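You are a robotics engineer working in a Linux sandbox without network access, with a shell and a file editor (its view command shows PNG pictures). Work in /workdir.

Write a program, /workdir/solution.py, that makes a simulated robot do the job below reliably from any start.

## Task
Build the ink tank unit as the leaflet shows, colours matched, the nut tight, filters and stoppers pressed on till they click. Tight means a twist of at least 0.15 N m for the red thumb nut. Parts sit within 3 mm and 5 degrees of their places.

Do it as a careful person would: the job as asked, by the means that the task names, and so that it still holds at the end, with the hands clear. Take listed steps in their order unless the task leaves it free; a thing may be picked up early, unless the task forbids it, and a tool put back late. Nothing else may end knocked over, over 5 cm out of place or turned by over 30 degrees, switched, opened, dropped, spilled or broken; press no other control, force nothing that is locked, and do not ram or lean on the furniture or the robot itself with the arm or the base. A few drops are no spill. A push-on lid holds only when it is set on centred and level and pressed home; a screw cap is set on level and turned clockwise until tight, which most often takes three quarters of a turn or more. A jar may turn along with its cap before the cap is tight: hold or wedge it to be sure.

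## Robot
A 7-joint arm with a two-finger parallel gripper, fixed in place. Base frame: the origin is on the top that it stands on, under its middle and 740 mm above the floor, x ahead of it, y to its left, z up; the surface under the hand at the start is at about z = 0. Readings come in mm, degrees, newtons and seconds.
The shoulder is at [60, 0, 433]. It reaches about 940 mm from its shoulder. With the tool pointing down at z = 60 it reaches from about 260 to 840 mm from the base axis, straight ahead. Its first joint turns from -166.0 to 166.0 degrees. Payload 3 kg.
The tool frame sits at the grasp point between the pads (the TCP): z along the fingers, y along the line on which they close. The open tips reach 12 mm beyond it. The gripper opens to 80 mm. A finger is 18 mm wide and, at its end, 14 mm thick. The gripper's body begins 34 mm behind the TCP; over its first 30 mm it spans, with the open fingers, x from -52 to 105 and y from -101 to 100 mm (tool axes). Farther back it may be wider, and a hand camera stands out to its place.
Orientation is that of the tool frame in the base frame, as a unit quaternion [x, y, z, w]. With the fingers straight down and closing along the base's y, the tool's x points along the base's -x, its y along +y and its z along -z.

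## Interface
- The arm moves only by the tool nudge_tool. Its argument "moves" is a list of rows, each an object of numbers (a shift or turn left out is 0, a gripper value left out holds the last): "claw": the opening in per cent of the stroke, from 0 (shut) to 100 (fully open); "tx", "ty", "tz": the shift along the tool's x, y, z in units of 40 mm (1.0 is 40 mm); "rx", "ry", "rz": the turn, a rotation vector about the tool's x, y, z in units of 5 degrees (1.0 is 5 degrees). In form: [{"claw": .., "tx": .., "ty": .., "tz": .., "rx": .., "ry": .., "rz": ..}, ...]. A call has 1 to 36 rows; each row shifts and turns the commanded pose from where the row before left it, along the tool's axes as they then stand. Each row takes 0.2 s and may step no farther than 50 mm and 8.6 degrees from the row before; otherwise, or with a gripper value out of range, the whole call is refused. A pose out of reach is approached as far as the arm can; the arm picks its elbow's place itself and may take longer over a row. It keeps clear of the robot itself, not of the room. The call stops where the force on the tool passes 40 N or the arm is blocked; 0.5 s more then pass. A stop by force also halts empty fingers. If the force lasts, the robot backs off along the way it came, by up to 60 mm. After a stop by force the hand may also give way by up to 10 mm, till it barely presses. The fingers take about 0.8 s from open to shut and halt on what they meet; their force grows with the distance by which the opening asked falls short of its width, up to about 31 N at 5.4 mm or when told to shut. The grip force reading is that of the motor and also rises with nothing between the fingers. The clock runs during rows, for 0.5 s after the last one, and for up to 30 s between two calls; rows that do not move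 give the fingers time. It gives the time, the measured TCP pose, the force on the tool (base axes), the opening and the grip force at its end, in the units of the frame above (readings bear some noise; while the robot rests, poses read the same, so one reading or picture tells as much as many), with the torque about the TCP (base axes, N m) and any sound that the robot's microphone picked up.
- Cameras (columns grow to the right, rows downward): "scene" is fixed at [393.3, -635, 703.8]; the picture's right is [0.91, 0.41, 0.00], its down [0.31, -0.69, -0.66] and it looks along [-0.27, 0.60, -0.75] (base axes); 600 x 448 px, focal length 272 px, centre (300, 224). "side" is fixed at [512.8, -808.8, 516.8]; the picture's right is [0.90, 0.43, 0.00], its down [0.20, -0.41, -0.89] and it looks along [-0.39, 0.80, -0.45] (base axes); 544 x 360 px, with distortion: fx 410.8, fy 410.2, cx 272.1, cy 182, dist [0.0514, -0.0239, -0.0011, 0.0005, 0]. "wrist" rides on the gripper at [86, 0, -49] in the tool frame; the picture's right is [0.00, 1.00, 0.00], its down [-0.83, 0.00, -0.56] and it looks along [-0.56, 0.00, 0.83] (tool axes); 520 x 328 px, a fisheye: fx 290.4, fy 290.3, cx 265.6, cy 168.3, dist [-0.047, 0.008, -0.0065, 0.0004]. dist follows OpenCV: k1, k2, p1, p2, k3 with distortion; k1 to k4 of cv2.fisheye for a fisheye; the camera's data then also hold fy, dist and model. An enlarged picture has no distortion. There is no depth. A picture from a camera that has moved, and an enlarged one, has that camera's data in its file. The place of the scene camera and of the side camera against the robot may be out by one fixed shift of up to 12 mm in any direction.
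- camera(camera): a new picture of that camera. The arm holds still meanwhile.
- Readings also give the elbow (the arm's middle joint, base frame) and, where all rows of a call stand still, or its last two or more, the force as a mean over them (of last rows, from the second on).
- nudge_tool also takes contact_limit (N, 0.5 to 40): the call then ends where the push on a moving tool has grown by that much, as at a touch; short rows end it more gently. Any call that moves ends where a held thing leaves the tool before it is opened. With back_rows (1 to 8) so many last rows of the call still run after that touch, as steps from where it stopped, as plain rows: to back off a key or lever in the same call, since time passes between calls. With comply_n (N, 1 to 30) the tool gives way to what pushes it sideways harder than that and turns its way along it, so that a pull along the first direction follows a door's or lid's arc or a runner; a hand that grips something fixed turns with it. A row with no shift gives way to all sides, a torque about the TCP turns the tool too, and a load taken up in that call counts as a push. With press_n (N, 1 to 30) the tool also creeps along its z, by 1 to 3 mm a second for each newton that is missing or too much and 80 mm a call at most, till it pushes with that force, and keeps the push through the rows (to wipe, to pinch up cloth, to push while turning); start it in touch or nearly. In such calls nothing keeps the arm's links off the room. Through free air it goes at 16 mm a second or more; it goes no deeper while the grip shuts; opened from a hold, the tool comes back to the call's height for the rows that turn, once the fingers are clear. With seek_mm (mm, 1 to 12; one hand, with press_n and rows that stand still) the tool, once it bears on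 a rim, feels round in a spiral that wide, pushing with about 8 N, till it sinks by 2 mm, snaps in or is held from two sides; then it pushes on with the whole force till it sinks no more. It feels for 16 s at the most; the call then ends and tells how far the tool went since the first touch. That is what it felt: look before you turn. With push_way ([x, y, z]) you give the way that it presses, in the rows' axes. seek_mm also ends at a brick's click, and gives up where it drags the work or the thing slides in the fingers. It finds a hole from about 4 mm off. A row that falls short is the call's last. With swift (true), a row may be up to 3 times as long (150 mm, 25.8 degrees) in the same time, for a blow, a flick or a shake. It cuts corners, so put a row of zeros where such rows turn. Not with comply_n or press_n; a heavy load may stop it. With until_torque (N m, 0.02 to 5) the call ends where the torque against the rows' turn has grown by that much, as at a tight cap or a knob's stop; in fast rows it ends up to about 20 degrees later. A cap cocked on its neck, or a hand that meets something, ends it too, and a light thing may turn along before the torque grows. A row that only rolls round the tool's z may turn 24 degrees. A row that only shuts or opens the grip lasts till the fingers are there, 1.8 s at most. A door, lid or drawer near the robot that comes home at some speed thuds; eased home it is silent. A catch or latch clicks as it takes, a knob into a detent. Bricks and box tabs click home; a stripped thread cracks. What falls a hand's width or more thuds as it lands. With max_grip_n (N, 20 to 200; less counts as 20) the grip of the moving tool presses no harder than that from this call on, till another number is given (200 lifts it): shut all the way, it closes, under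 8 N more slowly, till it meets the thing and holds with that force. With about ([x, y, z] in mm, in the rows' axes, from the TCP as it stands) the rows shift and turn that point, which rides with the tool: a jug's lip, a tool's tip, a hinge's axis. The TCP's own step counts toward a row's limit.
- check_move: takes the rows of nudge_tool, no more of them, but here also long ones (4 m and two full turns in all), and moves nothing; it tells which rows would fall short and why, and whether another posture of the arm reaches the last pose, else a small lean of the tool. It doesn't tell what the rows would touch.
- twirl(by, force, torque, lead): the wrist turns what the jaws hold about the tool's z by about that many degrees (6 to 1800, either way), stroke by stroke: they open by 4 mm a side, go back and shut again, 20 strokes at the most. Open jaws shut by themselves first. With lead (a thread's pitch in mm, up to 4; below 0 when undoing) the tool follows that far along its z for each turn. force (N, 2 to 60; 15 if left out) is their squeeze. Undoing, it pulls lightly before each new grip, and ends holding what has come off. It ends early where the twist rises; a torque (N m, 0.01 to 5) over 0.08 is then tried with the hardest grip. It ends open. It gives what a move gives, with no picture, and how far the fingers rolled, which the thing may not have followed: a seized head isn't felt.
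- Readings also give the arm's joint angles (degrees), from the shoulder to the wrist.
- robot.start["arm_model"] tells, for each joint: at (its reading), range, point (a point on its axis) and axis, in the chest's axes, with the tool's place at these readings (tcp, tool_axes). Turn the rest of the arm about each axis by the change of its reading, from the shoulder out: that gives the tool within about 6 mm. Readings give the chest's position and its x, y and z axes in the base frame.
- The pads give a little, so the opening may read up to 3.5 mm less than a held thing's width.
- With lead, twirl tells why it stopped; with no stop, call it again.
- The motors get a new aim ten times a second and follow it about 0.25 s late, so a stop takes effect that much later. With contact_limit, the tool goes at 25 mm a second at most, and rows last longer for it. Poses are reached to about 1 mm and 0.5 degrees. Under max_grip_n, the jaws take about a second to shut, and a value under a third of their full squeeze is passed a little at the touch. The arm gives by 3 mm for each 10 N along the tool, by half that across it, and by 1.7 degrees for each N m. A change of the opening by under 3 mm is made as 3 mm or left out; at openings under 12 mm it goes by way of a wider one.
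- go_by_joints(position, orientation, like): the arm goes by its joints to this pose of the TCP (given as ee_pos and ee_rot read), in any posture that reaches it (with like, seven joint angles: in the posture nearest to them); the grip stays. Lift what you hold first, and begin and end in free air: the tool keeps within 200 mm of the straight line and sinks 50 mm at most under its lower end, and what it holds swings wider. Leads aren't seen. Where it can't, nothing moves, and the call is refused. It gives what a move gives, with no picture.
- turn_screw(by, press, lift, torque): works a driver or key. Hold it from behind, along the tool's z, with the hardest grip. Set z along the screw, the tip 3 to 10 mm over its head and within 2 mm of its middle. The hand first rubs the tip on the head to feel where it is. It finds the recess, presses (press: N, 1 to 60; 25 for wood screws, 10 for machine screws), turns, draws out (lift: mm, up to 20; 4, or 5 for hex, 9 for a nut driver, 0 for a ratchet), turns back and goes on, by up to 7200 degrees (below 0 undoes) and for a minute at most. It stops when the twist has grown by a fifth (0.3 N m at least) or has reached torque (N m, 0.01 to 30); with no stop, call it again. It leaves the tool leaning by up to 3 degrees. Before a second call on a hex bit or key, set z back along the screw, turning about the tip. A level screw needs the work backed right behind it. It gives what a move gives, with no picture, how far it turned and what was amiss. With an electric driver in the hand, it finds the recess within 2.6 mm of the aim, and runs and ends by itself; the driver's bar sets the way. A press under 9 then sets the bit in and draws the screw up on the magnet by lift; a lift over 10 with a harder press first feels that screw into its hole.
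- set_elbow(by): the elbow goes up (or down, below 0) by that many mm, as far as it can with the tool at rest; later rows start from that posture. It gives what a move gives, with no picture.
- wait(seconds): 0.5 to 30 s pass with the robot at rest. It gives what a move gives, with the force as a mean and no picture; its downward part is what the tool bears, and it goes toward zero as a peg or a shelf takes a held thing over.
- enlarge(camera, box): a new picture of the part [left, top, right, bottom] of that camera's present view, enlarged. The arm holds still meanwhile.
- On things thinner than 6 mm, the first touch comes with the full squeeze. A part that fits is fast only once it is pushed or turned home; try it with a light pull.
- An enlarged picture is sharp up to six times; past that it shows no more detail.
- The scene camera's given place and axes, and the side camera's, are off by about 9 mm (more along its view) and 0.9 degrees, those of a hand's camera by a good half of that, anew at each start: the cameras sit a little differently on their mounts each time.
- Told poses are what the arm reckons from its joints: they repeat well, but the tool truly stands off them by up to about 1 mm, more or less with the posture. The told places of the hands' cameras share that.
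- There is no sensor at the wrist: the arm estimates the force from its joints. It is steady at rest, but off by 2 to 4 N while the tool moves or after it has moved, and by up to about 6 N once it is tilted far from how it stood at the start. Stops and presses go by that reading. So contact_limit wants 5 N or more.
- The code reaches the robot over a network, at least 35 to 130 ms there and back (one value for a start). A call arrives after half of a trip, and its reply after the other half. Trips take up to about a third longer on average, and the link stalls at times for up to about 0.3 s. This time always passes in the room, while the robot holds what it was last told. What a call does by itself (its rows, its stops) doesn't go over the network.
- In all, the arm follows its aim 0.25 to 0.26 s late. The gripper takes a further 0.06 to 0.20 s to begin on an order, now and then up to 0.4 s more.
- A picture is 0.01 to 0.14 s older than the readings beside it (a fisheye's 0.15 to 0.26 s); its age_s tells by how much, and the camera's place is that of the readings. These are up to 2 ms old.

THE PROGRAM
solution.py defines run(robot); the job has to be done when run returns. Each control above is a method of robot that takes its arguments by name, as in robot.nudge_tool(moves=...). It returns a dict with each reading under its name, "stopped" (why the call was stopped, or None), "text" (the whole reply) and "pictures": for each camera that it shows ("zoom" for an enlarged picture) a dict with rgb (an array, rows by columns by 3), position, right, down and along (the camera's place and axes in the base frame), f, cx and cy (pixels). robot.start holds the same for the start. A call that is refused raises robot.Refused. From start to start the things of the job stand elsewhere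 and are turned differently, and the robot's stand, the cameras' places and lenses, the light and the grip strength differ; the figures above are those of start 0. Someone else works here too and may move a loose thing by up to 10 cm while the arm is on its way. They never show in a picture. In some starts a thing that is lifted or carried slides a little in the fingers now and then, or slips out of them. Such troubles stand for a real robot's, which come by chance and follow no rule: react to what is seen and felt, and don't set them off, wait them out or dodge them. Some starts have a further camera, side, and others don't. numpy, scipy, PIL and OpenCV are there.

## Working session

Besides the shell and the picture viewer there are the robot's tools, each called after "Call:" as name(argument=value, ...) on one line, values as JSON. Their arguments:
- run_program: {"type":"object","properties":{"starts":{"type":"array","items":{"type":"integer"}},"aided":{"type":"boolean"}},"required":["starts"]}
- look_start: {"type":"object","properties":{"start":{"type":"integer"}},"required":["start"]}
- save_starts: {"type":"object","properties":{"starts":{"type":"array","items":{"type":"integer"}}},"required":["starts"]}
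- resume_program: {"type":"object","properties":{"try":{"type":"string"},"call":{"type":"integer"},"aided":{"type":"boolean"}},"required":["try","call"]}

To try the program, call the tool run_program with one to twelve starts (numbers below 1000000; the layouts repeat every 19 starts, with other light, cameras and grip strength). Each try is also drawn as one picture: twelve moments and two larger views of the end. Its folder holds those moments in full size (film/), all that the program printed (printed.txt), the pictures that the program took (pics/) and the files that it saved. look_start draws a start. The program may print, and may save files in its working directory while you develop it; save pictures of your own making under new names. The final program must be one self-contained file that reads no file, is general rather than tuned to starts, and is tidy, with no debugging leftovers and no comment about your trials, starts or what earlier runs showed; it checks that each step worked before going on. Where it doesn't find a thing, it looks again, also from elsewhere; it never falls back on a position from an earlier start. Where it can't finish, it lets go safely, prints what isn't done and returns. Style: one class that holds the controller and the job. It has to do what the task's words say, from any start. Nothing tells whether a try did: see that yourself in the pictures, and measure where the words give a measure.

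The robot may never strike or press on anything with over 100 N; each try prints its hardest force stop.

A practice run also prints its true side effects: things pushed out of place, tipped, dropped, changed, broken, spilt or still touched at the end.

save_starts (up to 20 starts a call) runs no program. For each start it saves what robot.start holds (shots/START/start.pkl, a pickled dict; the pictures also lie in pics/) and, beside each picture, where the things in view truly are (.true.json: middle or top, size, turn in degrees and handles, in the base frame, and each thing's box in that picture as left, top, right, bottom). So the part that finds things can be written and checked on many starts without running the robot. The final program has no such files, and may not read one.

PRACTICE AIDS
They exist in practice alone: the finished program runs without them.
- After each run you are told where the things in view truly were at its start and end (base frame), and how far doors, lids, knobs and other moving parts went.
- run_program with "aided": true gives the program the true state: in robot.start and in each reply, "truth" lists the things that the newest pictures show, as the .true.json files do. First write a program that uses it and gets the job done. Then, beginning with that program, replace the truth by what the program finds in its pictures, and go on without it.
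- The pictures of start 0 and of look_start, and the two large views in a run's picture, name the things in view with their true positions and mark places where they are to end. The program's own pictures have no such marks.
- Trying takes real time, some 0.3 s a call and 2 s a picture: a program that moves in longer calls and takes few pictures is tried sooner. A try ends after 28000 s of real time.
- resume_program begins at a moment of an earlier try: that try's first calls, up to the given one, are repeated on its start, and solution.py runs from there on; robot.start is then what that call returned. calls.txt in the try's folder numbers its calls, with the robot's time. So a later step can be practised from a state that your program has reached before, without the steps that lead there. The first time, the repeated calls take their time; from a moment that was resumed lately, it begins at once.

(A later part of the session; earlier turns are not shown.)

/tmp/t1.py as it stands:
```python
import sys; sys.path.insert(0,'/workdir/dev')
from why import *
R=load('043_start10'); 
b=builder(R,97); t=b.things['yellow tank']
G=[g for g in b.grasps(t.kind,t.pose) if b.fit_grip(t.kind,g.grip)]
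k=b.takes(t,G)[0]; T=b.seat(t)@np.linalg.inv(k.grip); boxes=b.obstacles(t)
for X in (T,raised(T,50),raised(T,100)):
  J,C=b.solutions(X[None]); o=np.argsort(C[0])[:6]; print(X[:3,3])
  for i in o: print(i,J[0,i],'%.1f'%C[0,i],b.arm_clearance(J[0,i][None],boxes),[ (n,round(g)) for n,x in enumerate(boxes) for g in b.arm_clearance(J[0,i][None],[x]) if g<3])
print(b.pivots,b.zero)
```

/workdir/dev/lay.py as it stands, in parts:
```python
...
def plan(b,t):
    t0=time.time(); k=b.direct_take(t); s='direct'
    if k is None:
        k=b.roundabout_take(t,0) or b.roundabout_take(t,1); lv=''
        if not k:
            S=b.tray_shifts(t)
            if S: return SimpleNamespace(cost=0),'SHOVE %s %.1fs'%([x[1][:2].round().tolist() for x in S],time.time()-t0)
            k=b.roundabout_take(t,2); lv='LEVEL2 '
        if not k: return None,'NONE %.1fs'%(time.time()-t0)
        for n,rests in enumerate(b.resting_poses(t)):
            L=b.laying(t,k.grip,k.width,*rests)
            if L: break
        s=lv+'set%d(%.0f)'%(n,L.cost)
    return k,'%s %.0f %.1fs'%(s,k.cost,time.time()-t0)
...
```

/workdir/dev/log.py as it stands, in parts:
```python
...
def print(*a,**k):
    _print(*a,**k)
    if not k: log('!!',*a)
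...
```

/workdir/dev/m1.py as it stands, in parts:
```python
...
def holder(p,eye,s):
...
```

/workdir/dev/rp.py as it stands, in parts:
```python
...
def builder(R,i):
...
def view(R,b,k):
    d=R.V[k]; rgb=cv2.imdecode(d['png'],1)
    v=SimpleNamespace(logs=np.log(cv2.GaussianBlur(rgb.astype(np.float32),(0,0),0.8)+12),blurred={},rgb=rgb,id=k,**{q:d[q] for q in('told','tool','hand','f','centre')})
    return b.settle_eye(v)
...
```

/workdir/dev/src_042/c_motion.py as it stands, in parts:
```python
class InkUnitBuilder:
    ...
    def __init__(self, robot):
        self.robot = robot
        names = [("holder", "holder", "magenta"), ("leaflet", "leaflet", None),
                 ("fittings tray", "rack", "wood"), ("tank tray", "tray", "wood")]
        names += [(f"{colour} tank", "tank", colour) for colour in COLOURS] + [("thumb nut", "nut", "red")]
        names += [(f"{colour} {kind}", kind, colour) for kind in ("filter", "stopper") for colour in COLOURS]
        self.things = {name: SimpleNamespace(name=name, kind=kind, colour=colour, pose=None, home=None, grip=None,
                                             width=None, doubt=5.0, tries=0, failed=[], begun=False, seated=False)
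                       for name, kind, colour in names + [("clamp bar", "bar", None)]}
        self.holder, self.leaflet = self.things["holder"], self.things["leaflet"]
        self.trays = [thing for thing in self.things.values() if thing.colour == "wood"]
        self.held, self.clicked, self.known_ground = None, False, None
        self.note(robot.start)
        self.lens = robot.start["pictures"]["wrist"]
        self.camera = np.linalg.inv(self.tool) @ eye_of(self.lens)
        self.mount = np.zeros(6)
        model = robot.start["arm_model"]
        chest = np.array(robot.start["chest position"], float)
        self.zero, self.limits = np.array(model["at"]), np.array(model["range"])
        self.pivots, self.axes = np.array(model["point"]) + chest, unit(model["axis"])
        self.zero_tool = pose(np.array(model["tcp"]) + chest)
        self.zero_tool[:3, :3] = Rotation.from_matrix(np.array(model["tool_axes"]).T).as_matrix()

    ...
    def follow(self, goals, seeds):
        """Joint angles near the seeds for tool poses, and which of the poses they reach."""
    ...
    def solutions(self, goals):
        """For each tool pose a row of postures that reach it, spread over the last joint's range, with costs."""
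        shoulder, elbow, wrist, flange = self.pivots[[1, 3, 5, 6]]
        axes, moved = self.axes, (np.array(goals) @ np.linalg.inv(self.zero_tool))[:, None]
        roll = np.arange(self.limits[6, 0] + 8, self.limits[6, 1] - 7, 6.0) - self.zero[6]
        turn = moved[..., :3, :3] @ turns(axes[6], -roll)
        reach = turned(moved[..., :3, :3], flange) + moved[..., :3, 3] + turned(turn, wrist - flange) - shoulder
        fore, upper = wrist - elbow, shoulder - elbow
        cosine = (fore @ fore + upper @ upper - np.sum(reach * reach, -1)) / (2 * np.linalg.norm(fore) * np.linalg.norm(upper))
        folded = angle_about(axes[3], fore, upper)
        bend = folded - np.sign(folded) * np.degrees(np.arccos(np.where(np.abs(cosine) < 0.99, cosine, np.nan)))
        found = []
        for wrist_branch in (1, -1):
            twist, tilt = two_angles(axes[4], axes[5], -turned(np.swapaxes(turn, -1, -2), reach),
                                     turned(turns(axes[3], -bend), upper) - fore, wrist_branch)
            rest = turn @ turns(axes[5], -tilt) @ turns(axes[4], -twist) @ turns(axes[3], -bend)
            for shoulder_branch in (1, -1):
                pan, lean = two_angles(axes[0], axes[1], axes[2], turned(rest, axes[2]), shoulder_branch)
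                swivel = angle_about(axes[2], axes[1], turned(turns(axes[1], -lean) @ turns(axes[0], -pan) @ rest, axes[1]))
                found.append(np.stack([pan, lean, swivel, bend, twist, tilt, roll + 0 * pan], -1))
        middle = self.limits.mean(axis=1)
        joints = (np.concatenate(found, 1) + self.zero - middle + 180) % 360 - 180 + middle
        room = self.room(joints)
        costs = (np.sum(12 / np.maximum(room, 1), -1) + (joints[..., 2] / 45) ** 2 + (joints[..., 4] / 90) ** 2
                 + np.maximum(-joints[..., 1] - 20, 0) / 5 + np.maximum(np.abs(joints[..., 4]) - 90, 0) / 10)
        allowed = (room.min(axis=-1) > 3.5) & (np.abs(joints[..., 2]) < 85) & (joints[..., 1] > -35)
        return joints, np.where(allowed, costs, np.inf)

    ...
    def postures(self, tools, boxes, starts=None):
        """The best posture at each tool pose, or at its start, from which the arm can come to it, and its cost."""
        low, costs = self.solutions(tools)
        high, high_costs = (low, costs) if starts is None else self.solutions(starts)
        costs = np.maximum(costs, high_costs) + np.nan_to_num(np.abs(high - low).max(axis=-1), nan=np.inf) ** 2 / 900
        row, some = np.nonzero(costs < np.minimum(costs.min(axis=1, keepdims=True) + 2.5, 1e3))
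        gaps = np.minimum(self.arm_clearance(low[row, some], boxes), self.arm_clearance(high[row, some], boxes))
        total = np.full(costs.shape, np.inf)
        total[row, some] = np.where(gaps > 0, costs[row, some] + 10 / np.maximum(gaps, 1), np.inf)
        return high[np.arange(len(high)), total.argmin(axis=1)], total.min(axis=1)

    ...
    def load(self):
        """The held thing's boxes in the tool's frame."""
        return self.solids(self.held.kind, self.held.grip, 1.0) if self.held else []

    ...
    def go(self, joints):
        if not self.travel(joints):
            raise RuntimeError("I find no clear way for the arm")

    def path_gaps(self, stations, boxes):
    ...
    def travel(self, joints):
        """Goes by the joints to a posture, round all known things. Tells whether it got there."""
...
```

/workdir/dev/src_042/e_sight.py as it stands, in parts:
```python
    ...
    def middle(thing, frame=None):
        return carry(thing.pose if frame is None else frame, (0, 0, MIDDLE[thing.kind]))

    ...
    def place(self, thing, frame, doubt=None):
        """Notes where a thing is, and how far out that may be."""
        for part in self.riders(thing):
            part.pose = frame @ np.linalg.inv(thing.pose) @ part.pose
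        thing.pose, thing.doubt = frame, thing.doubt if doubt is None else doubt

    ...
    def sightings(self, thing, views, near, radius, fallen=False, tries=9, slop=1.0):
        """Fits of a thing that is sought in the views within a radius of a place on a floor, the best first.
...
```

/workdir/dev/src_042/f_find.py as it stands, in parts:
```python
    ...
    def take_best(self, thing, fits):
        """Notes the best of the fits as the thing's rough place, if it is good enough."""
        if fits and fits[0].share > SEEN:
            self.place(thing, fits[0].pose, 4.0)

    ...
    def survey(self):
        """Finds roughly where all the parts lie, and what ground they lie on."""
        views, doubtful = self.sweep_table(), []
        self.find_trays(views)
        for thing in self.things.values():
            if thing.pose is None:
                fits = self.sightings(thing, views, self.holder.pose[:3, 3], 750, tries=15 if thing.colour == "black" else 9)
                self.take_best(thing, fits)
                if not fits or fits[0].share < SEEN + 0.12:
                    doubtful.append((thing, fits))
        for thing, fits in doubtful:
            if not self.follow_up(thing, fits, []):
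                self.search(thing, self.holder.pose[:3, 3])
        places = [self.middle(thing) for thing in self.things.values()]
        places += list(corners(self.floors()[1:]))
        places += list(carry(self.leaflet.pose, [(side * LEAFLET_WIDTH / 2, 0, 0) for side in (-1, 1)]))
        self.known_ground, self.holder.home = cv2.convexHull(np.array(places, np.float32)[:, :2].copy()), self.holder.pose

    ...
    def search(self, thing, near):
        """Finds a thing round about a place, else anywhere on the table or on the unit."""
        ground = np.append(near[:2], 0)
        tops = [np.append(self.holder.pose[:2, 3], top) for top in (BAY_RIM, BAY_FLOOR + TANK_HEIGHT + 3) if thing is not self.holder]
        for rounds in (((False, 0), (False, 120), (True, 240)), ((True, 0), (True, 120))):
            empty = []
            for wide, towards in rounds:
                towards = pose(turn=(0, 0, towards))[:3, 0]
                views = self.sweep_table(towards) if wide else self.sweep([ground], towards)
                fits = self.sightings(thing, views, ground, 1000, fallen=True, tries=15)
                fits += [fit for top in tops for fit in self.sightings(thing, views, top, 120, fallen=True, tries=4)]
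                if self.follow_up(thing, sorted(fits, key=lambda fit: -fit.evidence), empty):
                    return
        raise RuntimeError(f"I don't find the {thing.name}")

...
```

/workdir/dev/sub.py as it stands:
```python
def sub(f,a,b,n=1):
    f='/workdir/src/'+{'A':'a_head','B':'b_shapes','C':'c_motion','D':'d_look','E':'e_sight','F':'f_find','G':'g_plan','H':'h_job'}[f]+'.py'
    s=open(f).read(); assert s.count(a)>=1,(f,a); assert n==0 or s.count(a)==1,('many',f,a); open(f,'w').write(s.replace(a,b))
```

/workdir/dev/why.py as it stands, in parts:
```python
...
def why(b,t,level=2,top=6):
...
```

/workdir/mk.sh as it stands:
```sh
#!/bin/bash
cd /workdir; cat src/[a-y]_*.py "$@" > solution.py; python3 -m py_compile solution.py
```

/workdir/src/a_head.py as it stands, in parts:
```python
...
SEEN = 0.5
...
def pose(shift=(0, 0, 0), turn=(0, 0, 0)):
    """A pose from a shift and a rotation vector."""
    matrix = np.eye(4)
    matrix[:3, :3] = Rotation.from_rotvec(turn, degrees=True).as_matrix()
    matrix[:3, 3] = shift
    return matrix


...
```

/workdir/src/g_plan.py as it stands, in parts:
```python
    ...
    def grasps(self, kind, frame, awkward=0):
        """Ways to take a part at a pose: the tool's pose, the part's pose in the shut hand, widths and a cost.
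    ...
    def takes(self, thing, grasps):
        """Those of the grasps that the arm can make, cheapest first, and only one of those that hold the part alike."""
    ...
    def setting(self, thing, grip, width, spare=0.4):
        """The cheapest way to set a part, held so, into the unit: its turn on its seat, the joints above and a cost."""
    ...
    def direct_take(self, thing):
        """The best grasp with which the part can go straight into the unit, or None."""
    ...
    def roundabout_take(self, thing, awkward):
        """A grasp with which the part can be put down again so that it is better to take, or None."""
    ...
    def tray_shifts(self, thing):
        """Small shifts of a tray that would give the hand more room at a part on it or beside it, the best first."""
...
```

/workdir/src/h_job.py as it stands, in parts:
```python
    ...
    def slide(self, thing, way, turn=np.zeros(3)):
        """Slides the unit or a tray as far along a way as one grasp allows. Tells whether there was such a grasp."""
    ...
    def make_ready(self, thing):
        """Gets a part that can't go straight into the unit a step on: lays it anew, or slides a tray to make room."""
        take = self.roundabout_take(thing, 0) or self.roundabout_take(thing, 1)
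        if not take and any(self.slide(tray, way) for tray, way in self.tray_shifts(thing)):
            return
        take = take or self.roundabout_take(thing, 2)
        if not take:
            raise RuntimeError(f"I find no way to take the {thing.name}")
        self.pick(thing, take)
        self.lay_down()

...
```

```bash
cd /workdir && cat > /tmp/e1.py <<'E'
import sys,re; sys.path.insert(0,'/workdir/dev')
from sub import sub
sub('C','''        room = self.room(joints)
        costs = (np''','''        row, some = np.nonzero((np.abs(joints[..., 1]) < 5) & (self.room(joints).min(axis=-1) > 3.5))
        if len(row):  # with the upper arm upright, the first joint can do the third one's turning
            seeds = joints[row, some] * (1, 0, 0, 1, 1, 1, 1)
            seeds[:, 0] = (seeds[:, 0] + joints[row, some, 2] + 180) % 360 - 180
            eased, reached = self.follow(np.array(goals)[row], seeds)
            joints[row[reached], some[reached]] = eased[reached]
        room = self.room(joints)
        costs = (np''')
E
python3 /tmp/e1.py; time python3 /tmp/t1.py | sed -n 15,22p;  for r in runs/043_start15 runs/043_start2 runs/036_start17 runs/039_start10; do grep -B2 -A2 REFUSED $r/log.txt | cut -c1-160 | head -n 14; done
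```

```text
[265.8 217.7 179.1]
194 [-59.4  42.4  83.1 165.6 -80.8  42.8   9. ] 6.5 [6.9] []
193 [-56.6  24.7  84.  167.  -68.5  26.6   3. ] 6.6 [-10.4] [(17, -10), (18, -10)]
177 [150.9  31.7 -83.5 166.2  74.3  33.  -93. ] 7.3 [25.] []
178 [149.4  20.6 -84.6 167.6  64.   23.  -87. ] 7.5 [25.] []
88 [-66.7  88.   79.8 165.6 -99.2  85.6   9. ] 8.5 [6.8] []
58 [   2.2   24.    55.4  146.8  132.8  -27.1 -171. ] 11.5 [25.] []
[[ 60.1   0.  433.1]
  lower left 0.0
   #259 nudge_tool {} [389.8 123.6  68.8] F [ 0.1 -1.4  1.1] gap 50.0   
   #263 go_by_joints REFUSED it found no way there; nothing moved
  fit115 check_grip black tank share 0.72 ev 5.0 moved [-0.1 -0.4 -2.1] [ 1.9 -0.  -0.4] err [-0.4 -0.2 -1.6]
  fit116 check_grip black tank share 0.70 ev 4.7 moved [-0.1 -0.4 -2.1] [ 1.6 -0.  -0.4] err [-0.4 -0.2 -1.5]
  lower left 0.0
   #169 nudge_tool {} [194.5 239.   80.1] F [2.  0.2 1.2] gap 49.3   
   #176 go_by_joints REFUSED it found no way there; nothing moved
   #178 go_by_joints REFUSED it found no way there; nothing moved
  fit89 check_grip yellow tank share 0.78 ev 4.8 moved [ 0.1  1.6 -0.9] [-0.9 -0.2  0.6] err [-0.9 -0.8 -0.4]
  fit90 check_grip yellow tank share 0.78 ev 4.8 moved [ 0.1  1.6 -0.9] [-0.9 -0.2  0.6] err [-0.9 -0.8 -0.4]
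  lower left 0.0
   #118 nudge_tool {} [227.8 304.8  75.3] F [-1.   2.6  1. ] gap 50.0   
   #123 go_by_joints REFUSED it found no way there; nothing moved
  fit54 check_grip cyan tank share 0.76 ev 5.8 moved [ 0.2 -0.9 -0.6] [-0.1 -0.2 -0.3] err [-0.3  0.2 -1.6]
  fit55 check_grip cyan tank share 0.76 ev 5.8 moved [ 0.2 -0.9 -0.6] [-0.1 -0.2 -0.3] err [-0.3  0.2 -1.6]
--
  lower left 0.0
   #195 nudge_tool {} [194.6 239.9  80.5] F [-3.1  1.9  1.8] gap 49.1   
   #204 go_by_joints REFUSED it found no way there; nothing moved
  fit104 check_grip yellow tank share 0.84 ev 6.9 moved [-0.1 -0.9 -1.5] [ 0.2 -0.1  0. ] err [-0.3 -0.2 -1.5]
  fit105 sight_unit holder share 0.72 ev 6.4 moved [-0.5 -0.7 -0.6] [ 0.1 -0.   0.2] err [-0.1 -0.6 -0.8]
--
  take359 None 0.2s
  take360 cost 13.2 w 20 tool z [0.06, 0.69, -0.72] at [  55.7 -167.9   15.8] part in hand [-3.6  9.8  7. ] 1.6s
  sight128 examine black tank ['0.45/0.9', '0.44/0.7', '0.43/0.6'] [251.  186.5 118.1] axis [ 0. -1. -0.] err [ -92.  -257.5   70. ] 2.7s
  sight129 examine black tank ['0.33/-1.3', '0.33/-1.4', '0.32/-1.7'] [251.7 186.7 117.3] axis [-0. -1. -0.] err [ -91.3 -257.3   69.3] 4.0s
   #276 go_by_joints REFUSED it found no way there; nothing moved
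   #277 go_by_joints REFUSED it found no way there; nothing moved
   #278 go_by_joints REFUSED it found no way there; nothing moved
   #279 go_by_joints REFUSED it found no way there; nothing moved
  sight130 examine black tank ['0.21/-2.4', '0.19/-2.7', '0.18/-3.0'] [161.6  55.9  13. ] axis [-1.  0. -0.] err [-185.4 -384.1  -35. ] 2.8s
  sight131 search black tank ['0.77/4.8', '0.77/4.8', '0.77/4.8'] [342.7 439.2  42. ] axis [ 0. -0.  1.] err [-0.3 -0.9 -2. ] 56.8s
real	0m2.276s
user	0m2.193s
sys	0m0.059s
```

```bash
cd /workdir && cat >> /tmp/t1.py <<'E'
for i in range(176,196): print(i,J[0,i],C[0,i])
print(b.follow(X[None],np.array([46,10,0,166,0,5,-45.])))
E
python3 /tmp/t1.py | tail -n 21
```

```text
176 [  nan   nan   nan 164.7   nan   nan   nan] inf
177 [150.9  31.7 -83.5 166.2  74.3  33.  -93. ] 7.335373348536603
178 [149.4  20.6 -84.6 167.6  64.   23.  -87. ] 7.487097391802823
179 [149.4  14.4 -86.9 168.9  54.9  17.8 -81. ] inf
180 [151.   10.4 -90.6 170.1  46.2  14.6 -75. ] inf
181 [154.6   7.6 -96.5 171.1  37.6  12.5 -69. ] inf
182 [ 161.     5.5 -105.4  171.9   28.9   11.1  -63. ] inf
183 [ 171.9    3.9 -119.   172.6   20.2   10.2  -57. ] inf
184 [-169.9    2.9 -139.9  173.    11.3    9.6  -51. ] inf
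185 [-141.8    2.4 -170.8  173.1    2.4    9.4  -45. ] inf
186 [-110.3    2.5  154.8  173.1   -6.5    9.5  -39. ] inf
187 [-87.    3.3 128.8 172.8 -15.4   9.8 -33. ] inf
188 [-72.8   4.6 111.8 172.3 -24.2  10.5 -27. ] inf
189 [-64.3   6.4 100.8 171.6 -33.   11.7 -21. ] inf
190 [-59.4   8.8  93.5 170.7 -41.6  13.4 -15. ] inf
191 [-56.8  12.1  88.6 169.6 -50.2  15.9  -9. ] inf
192 [-56.   16.9  85.7 168.4 -59.   19.9  -3. ] inf
193 [-56.6  24.7  84.  167.  -68.5  26.6   3. ] 6.632445718299921
194 [-59.4  42.4  83.1 165.6 -80.8  42.8   9. ] 6.525892479634019
195 [ nan  nan  nan 164.  nan  nan  nan] inf
(array([[ 46.6,  -2.3,  -0. , 173. ,   0.1,   9.4, -43.4]]), array([False]))
```

```bash
cd /workdir && cat > /tmp/e1.py <<'E'
import sys,re; sys.path.insert(0,'/workdir/dev')
from sub import sub
s=open('/workdir/src/c_motion.py').read()
a=s.index('        row, some = np.nonzero((np.abs(joints[..., 1]) < 5)'); b=s.index('        room = self.room(joints)\n')
open('/workdir/src/c_motion.py','w').write(s[:a]+s[b:])
sub('C','''        room = self.room(joints)
        costs = (np.sum(12 / np.maximum(room, 1), -1) + (joints[..., 2] / 45) ** 2 + (joints[..., 4] / 90) ** 2
''','''        room, aside = self.room(joints), np.abs(joints[..., 1] * np.sin(np.radians(joints[..., 2])))
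        costs = (np.sum(12 / np.maximum(room, 1), -1) + (joints[..., 2] / 45) ** 2 + (joints[..., 4] / 90) ** 2 + (aside / 25) ** 2
''')
sub('C','''(np.abs(joints[..., 2]) < 85) & (joints[..., 1] > -35)''','''(np.abs(joints[..., 2]) < 85) & (joints[..., 1] > -35) & (aside < 45)''')
sub('C','''        row, some = np.nonzero(costs < np.minimum''','''        for joints in self.refused:
            costs += 10 * (np.abs(high - joints)[..., :6].max(axis=-1) < 12)
        row, some = np.nonzero(costs < np.minimum''')
sub('C','''        if not self.travel(joints):
            raise''','''        if not self.travel(joints):
            self.refused.append(joints)
            raise''')
sub('C','self.held, self.clicked, self.known_ground = None, False, None','self.held, self.clicked, self.known_ground, self.refused = None, False, None, []')
sub('F','''                fits = self.sightings(thing, views, self.holder.pose[:3, 3], 750, tries=15 if thing.colour == "black" else 9)
                self.take_best(thing, fits)
                if not fits or fits[0].share < SEEN + 0.12:
                    doubtful.append((thing, fits))
''','''                fits = self.sightings(thing, views, self.holder.pose[:3, 3], 750, tries=45 if thing.colour == "black" else 12)
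                if fits and fits[0].share > SEEN + 0.12 and fits[0].evidence > 3:
                    self.place(thing, fits[0].pose, 4.0)
                else:
                    doubtful.append((thing, fits))
''')
sub('F','fallen=True, tries=15)','fallen=True, tries=45 if thing.colour == "black" else 15)')
E
python3 /tmp/e1.py; cat > /tmp/t1.py <<'E'
import sys; sys.path.insert(0,'/workdir/dev')
from why import *
R=load('043_start10'); 
for i in (97,):
  b=builder(R,i); t=b.things['yellow tank']
  k=b.direct_take(t); s=b.setting(t,k.grip,k.width); print(k.joints,s.joints,s.cost)
for r,i in (('043_start15',27),('043_start10',18),('036_start17',27)):
  R=load(r); f=R.F[i]; b=builder(R,i); t=b.things[f['name']]; V=[view(R,b,k) for k in f['views']]; t0=time.time()
  for x in b.sightings(t,V,*f['args'],tries=45)[:5]: print(t.name,b.middle(t,x.pose),'%.2f %.1f'%(x.share,x.evidence),x.views)
  print(time.time()-t0)
E
python3 /tmp/t1.py; grep -B8 -A12 "reach down" runs/043_start9/log.txt | cut -c1-260
```

```text
[ 60.9  28.2   6.8 148.4 -14.8  -9.6  -9. ] [  10.5   11.8   12.6  156.4 -123.2  -12.3   57. ] 11.894420749101451
black stopper [ 173.2 -187.    12.7] 0.74 3.3 4
black stopper [ 174.4 -186.    11.1] 0.52 1.1 4
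black stopper [275.6 -81.   10.7] 0.66 1.0 1
black stopper [ 174.3 -188.2   12.4] 0.50 0.9 4
black stopper [277.  -80.3  11.1] 0.60 0.7 1
9.079742193222046
black tank [348.3 436.3  42.8] 0.31 -1.1 3
black tank [449.9 414.2  37.8] 0.28 -1.4 2
black tank [357.9 420.3  39.6] 0.26 -1.5 2
black tank [339.7 272.9  36.6] 0.28 -1.7 2
black tank [338.9 272.3  34.7] 0.28 -1.7 2
20.93332529067993
black stopper [ 239.1 -330.6   11.3] 0.60 1.4 2
black stopper [ 240.8 -334.1   14.3] 0.59 1.4 2
black stopper [229.7  49.7   9. ] 0.68 1.2 2
black stopper [229.4 -40.1  15.2] 0.60 1.2 2
black stopper [392.4 357.2  11.2] 0.53 0.9 2
9.266127824783325
  fit151 examine tank tray share 0.00 ev -0.0 moved [0. 0. 0.] [-0. -0.  0.] 
  take152 None 0.1s
  take153 cost 3.3 w 25 tool z [0.16, 0.19, -0.97] at [777.8 310.1  20.9] part in hand [ 2.7 -0.  14.3] 0.8s
  fit154 close_on thumb nut share 0.84 ev 4.1 moved [-0.1 -0.6  0. ] [ 0. -0. -0.] err [ 0.2 -0.9 -0.2]
   #261 nudge_tool {'contact_limit': 7.0} [776.5 309.   21.1] F [ 0.9 -0.5  0.4] gap 32.8   
  lower left 0.0
   #262 nudge_tool {} [777.5 308.9  21.1] F [ 1.1 -0.4 -1.4] gap 24.2   
   #267 nudge_tool {'contact_limit': 7.0} [731.7 344.1  21. ] F [-3.1  0.9  6.8] gap 24.2   
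!! Trouble with the thumb nut: the arm doesn't reach down there.
  RECOVER
   #273 nudge_tool {'contact_limit': 7.0} [731.2 344.5  20.8] F [-0.2  1.  -0.1] gap 24.2  stopped in row 17: the force on the tool changed by as much as was asked 
  lower left 3.7
  laid
== thumb nut call 275 t 432 cpu 121
  sight155 examine thumb nut ['0.85/6.1', '0.39/-0.1', '0.29/-1.4'] [730.  345.6  14.2] axis [-0. -0.  1.] err [ 1.  -0.4  0.2] 0.4s
  fit156 examine thumb nut share 0.84 ev 6.1 moved [0.  0.1 0. ] [ 0. -0.  0.] err [ 1.  -0.3 -0.2]
  fit157 examine fittings tray share 0.00 ev -0.0 moved [0. 0. 0.] [-0. -0.  0.] 
  fit158 examine tank tray share 0.00 ev -0.0 moved [0. 0. 0.] [-0. -0.  0.] 
  take159 cost 2.7 w 25 tool z [0.0, 0.0, -1.0] at [730.  345.7  20.9] part in hand [-0.   0.  14.6] 0.1s
  fit160 close_on thumb nut share 0.82 ev 4.0 moved [-0.2 -0.5  0. ] [ 0. -0. -0.] err [ 0.8 -0.8 -0.2]
   #287 nudge_tool {'contact_limit': 7.0} [729.4 345.3  21.6] F [1.  0.9 2.5] gap 32.3   
```

```bash
cd /workdir && cat > /tmp/e1.py <<'E'
import sys,re; sys.path.insert(0,'/workdir/dev')
from sub import sub
sub('H','''        left = self.tool[2, 3] - goal[2, 3]
        if np.linalg.norm(self.tool[:3, 3] - goal[:3, 3]) > 3 and not reply["stopped"]:
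            raise RuntimeError("the arm doesn't reach down there")
        return left if reply["stopped"] else 0.0
''','''        *aside, left = (self.tool - goal)[:3, 3]
        if max(np.linalg.norm(aside), abs(left) / 2) > 3 and not reply["stopped"]:
            raise RuntimeError("the arm doesn't reach down there")
        return left if reply["stopped"] or left > 2 else 0.0
''')
E
python3 /tmp/e1.py; cat > /tmp/t1.py <<'E'
import sys; sys.path.insert(0,'/workdir/dev')
from why import *
R=load('043_start15'); b=builder(R,240); t=b.things['black filter']; b.things['black stopper'].pose[:2,3]=(173,-187)
for lv in (0,1,2): why(b,t,lv,3)
print(plan(b,t)[1])
for k in b.takes(t,b.grasps(t.kind,t.pose,2))[:6]: print('%.1f'%k.cost,k.tool[:3,2].round(2).tolist(),k.tool[:3,1].round(2).tolist(),k.tool[:3,3],k.opening)
E
python3 /tmp/t1.py
```

```text
black filter [264.8 -73.7   8.8] [ 1.  0. -0.] 414 grasps
 free 0 ik ok 0
   [ 1.3 -1.7  8.   8.   3. ] z [-0.02, 0.62, -0.79] x [-0.02, 0.79, 0.62] at [264.3 -75.7  16. ] hand 7 holder ik 2.4
   [ 1.3 -2.1  8.   8.   3. ] z [-0.02, 0.62, -0.79] x [-0.02, 0.79, 0.62] at [264.5 -79.7  16. ] hand 3 fittings tray ik 2.3
   [ 1.3 -2.8  8.   8.   3. ] z [-0.01, 0.47, -0.88] x [-0.02, 0.88, 0.47] at [264.4 -79.2  15.8] hand 4 clamp bar ik 3.1
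black filter [264.8 -73.7   8.8] [ 1.  0. -0.] 1198 grasps
 free 0 ik ok 0
   [ 1.3 -1.7  8.   8.   3. ] z [-0.02, 0.62, -0.79] x [-0.02, 0.79, 0.62] at [264.3 -75.7  16. ] hand 7 holder ik 2.4
   [ 1.3 -2.1  8.   8.   3. ] z [-0.02, 0.62, -0.79] x [-0.02, 0.79, 0.62] at [264.5 -79.7  16. ] hand 3 fittings tray ik 2.3
   [ 1.3 -2.1 -0.5 -0.5  2.4] z [0.1, 0.61, -0.79] x [0.13, 0.78, 0.62] at [264.1 -79.7  16. ] hand 3 fittings tray ik 2.8
black filter [264.8 -73.7   8.8] [ 1.  0. -0.] 5038 grasps
 free 5 ik ok 5
   [4.7 1.  8.  8.  1. ] z [-0.02, 0.62, -0.79] x [-0.02, 0.79, 0.62] at [264.3 -75.7  19.4] hand 7 holder ik 2.4
   [5.2 0.7 8.  8.  1. ] z [-0.01, 0.47, -0.88] x [-0.02, 0.88, 0.47] at [264.3 -75.2  19.7] hand 7 holder ik 3.2
   [1.5 0.5 8.  8.  0.8] z [-0.03, 0.63, -0.78] x [0.23, 0.76, 0.61] at [265.6 -76.   21. ] hand 3 fittings tray ik 2.3
SHOVE [[-32.0, -19.0], [28.0, -16.0], [-18.0, -33.0], [29.0, 0.0], [-37.0, 0.0]] 41.4s
12.2 [-0.02, 0.62, -0.79] [1.0, 0.03, 0.0] [264.3 -75.7  19.4] 29.0
14.9 [-0.01, 0.47, -0.88] [1.0, 0.03, 0.0] [264.3 -75.2  19.7] 29.0
22.5 [-0.03, 0.63, -0.78] [0.97, -0.16, -0.17] [265.6 -76.   21. ] 30.0
```

```bash
cd /workdir && cat > /tmp/e1.py <<'E'
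import sys,re; sys.path.insert(0,'/workdir/dev')
from sub import sub
sub('H','''        take = self.roundabout_take(thing, 0) or self.roundabout_take(thing, 1)
        if not take and any(self.slide(tray, way) for tray, way in self.tray_shifts(thing)):
            return
        take = take or self.roundabout_take(thing, 2)
''','''        take = next(filter(None, (self.roundabout_take(thing, awkward) for awkward in range(3))), None)
        if (not take or take.cost > 20) and any(self.slide(tray, way) for tray, way in self.tray_shifts(thing)):
            return
''')
s=open('/workdir/dev/lay.py').read()
a=s.index("        k=b.roundabout_take(t,0)"); b=s.index("        if not k: return None")
s=s[:a]+'''        lv=''; k=b.roundabout_take(t,0) or b.roundabout_take(t,1)
        if not k: k=b.roundabout_take(t,2); lv='LEVEL2 '
        if not k or k.cost>20:
            S=b.tray_shifts(t)
            if S: return SimpleNamespace(cost=0),'SHOVE %s %.1fs'%([x[1][:2].round().tolist() for x in S],time.time()-t0)
'''+s[b:]
open('/workdir/dev/lay.py','w').write(s)
E
python3 /tmp/e1.py; ./mk.sh dev/log.py
```

```text
(no output)
```

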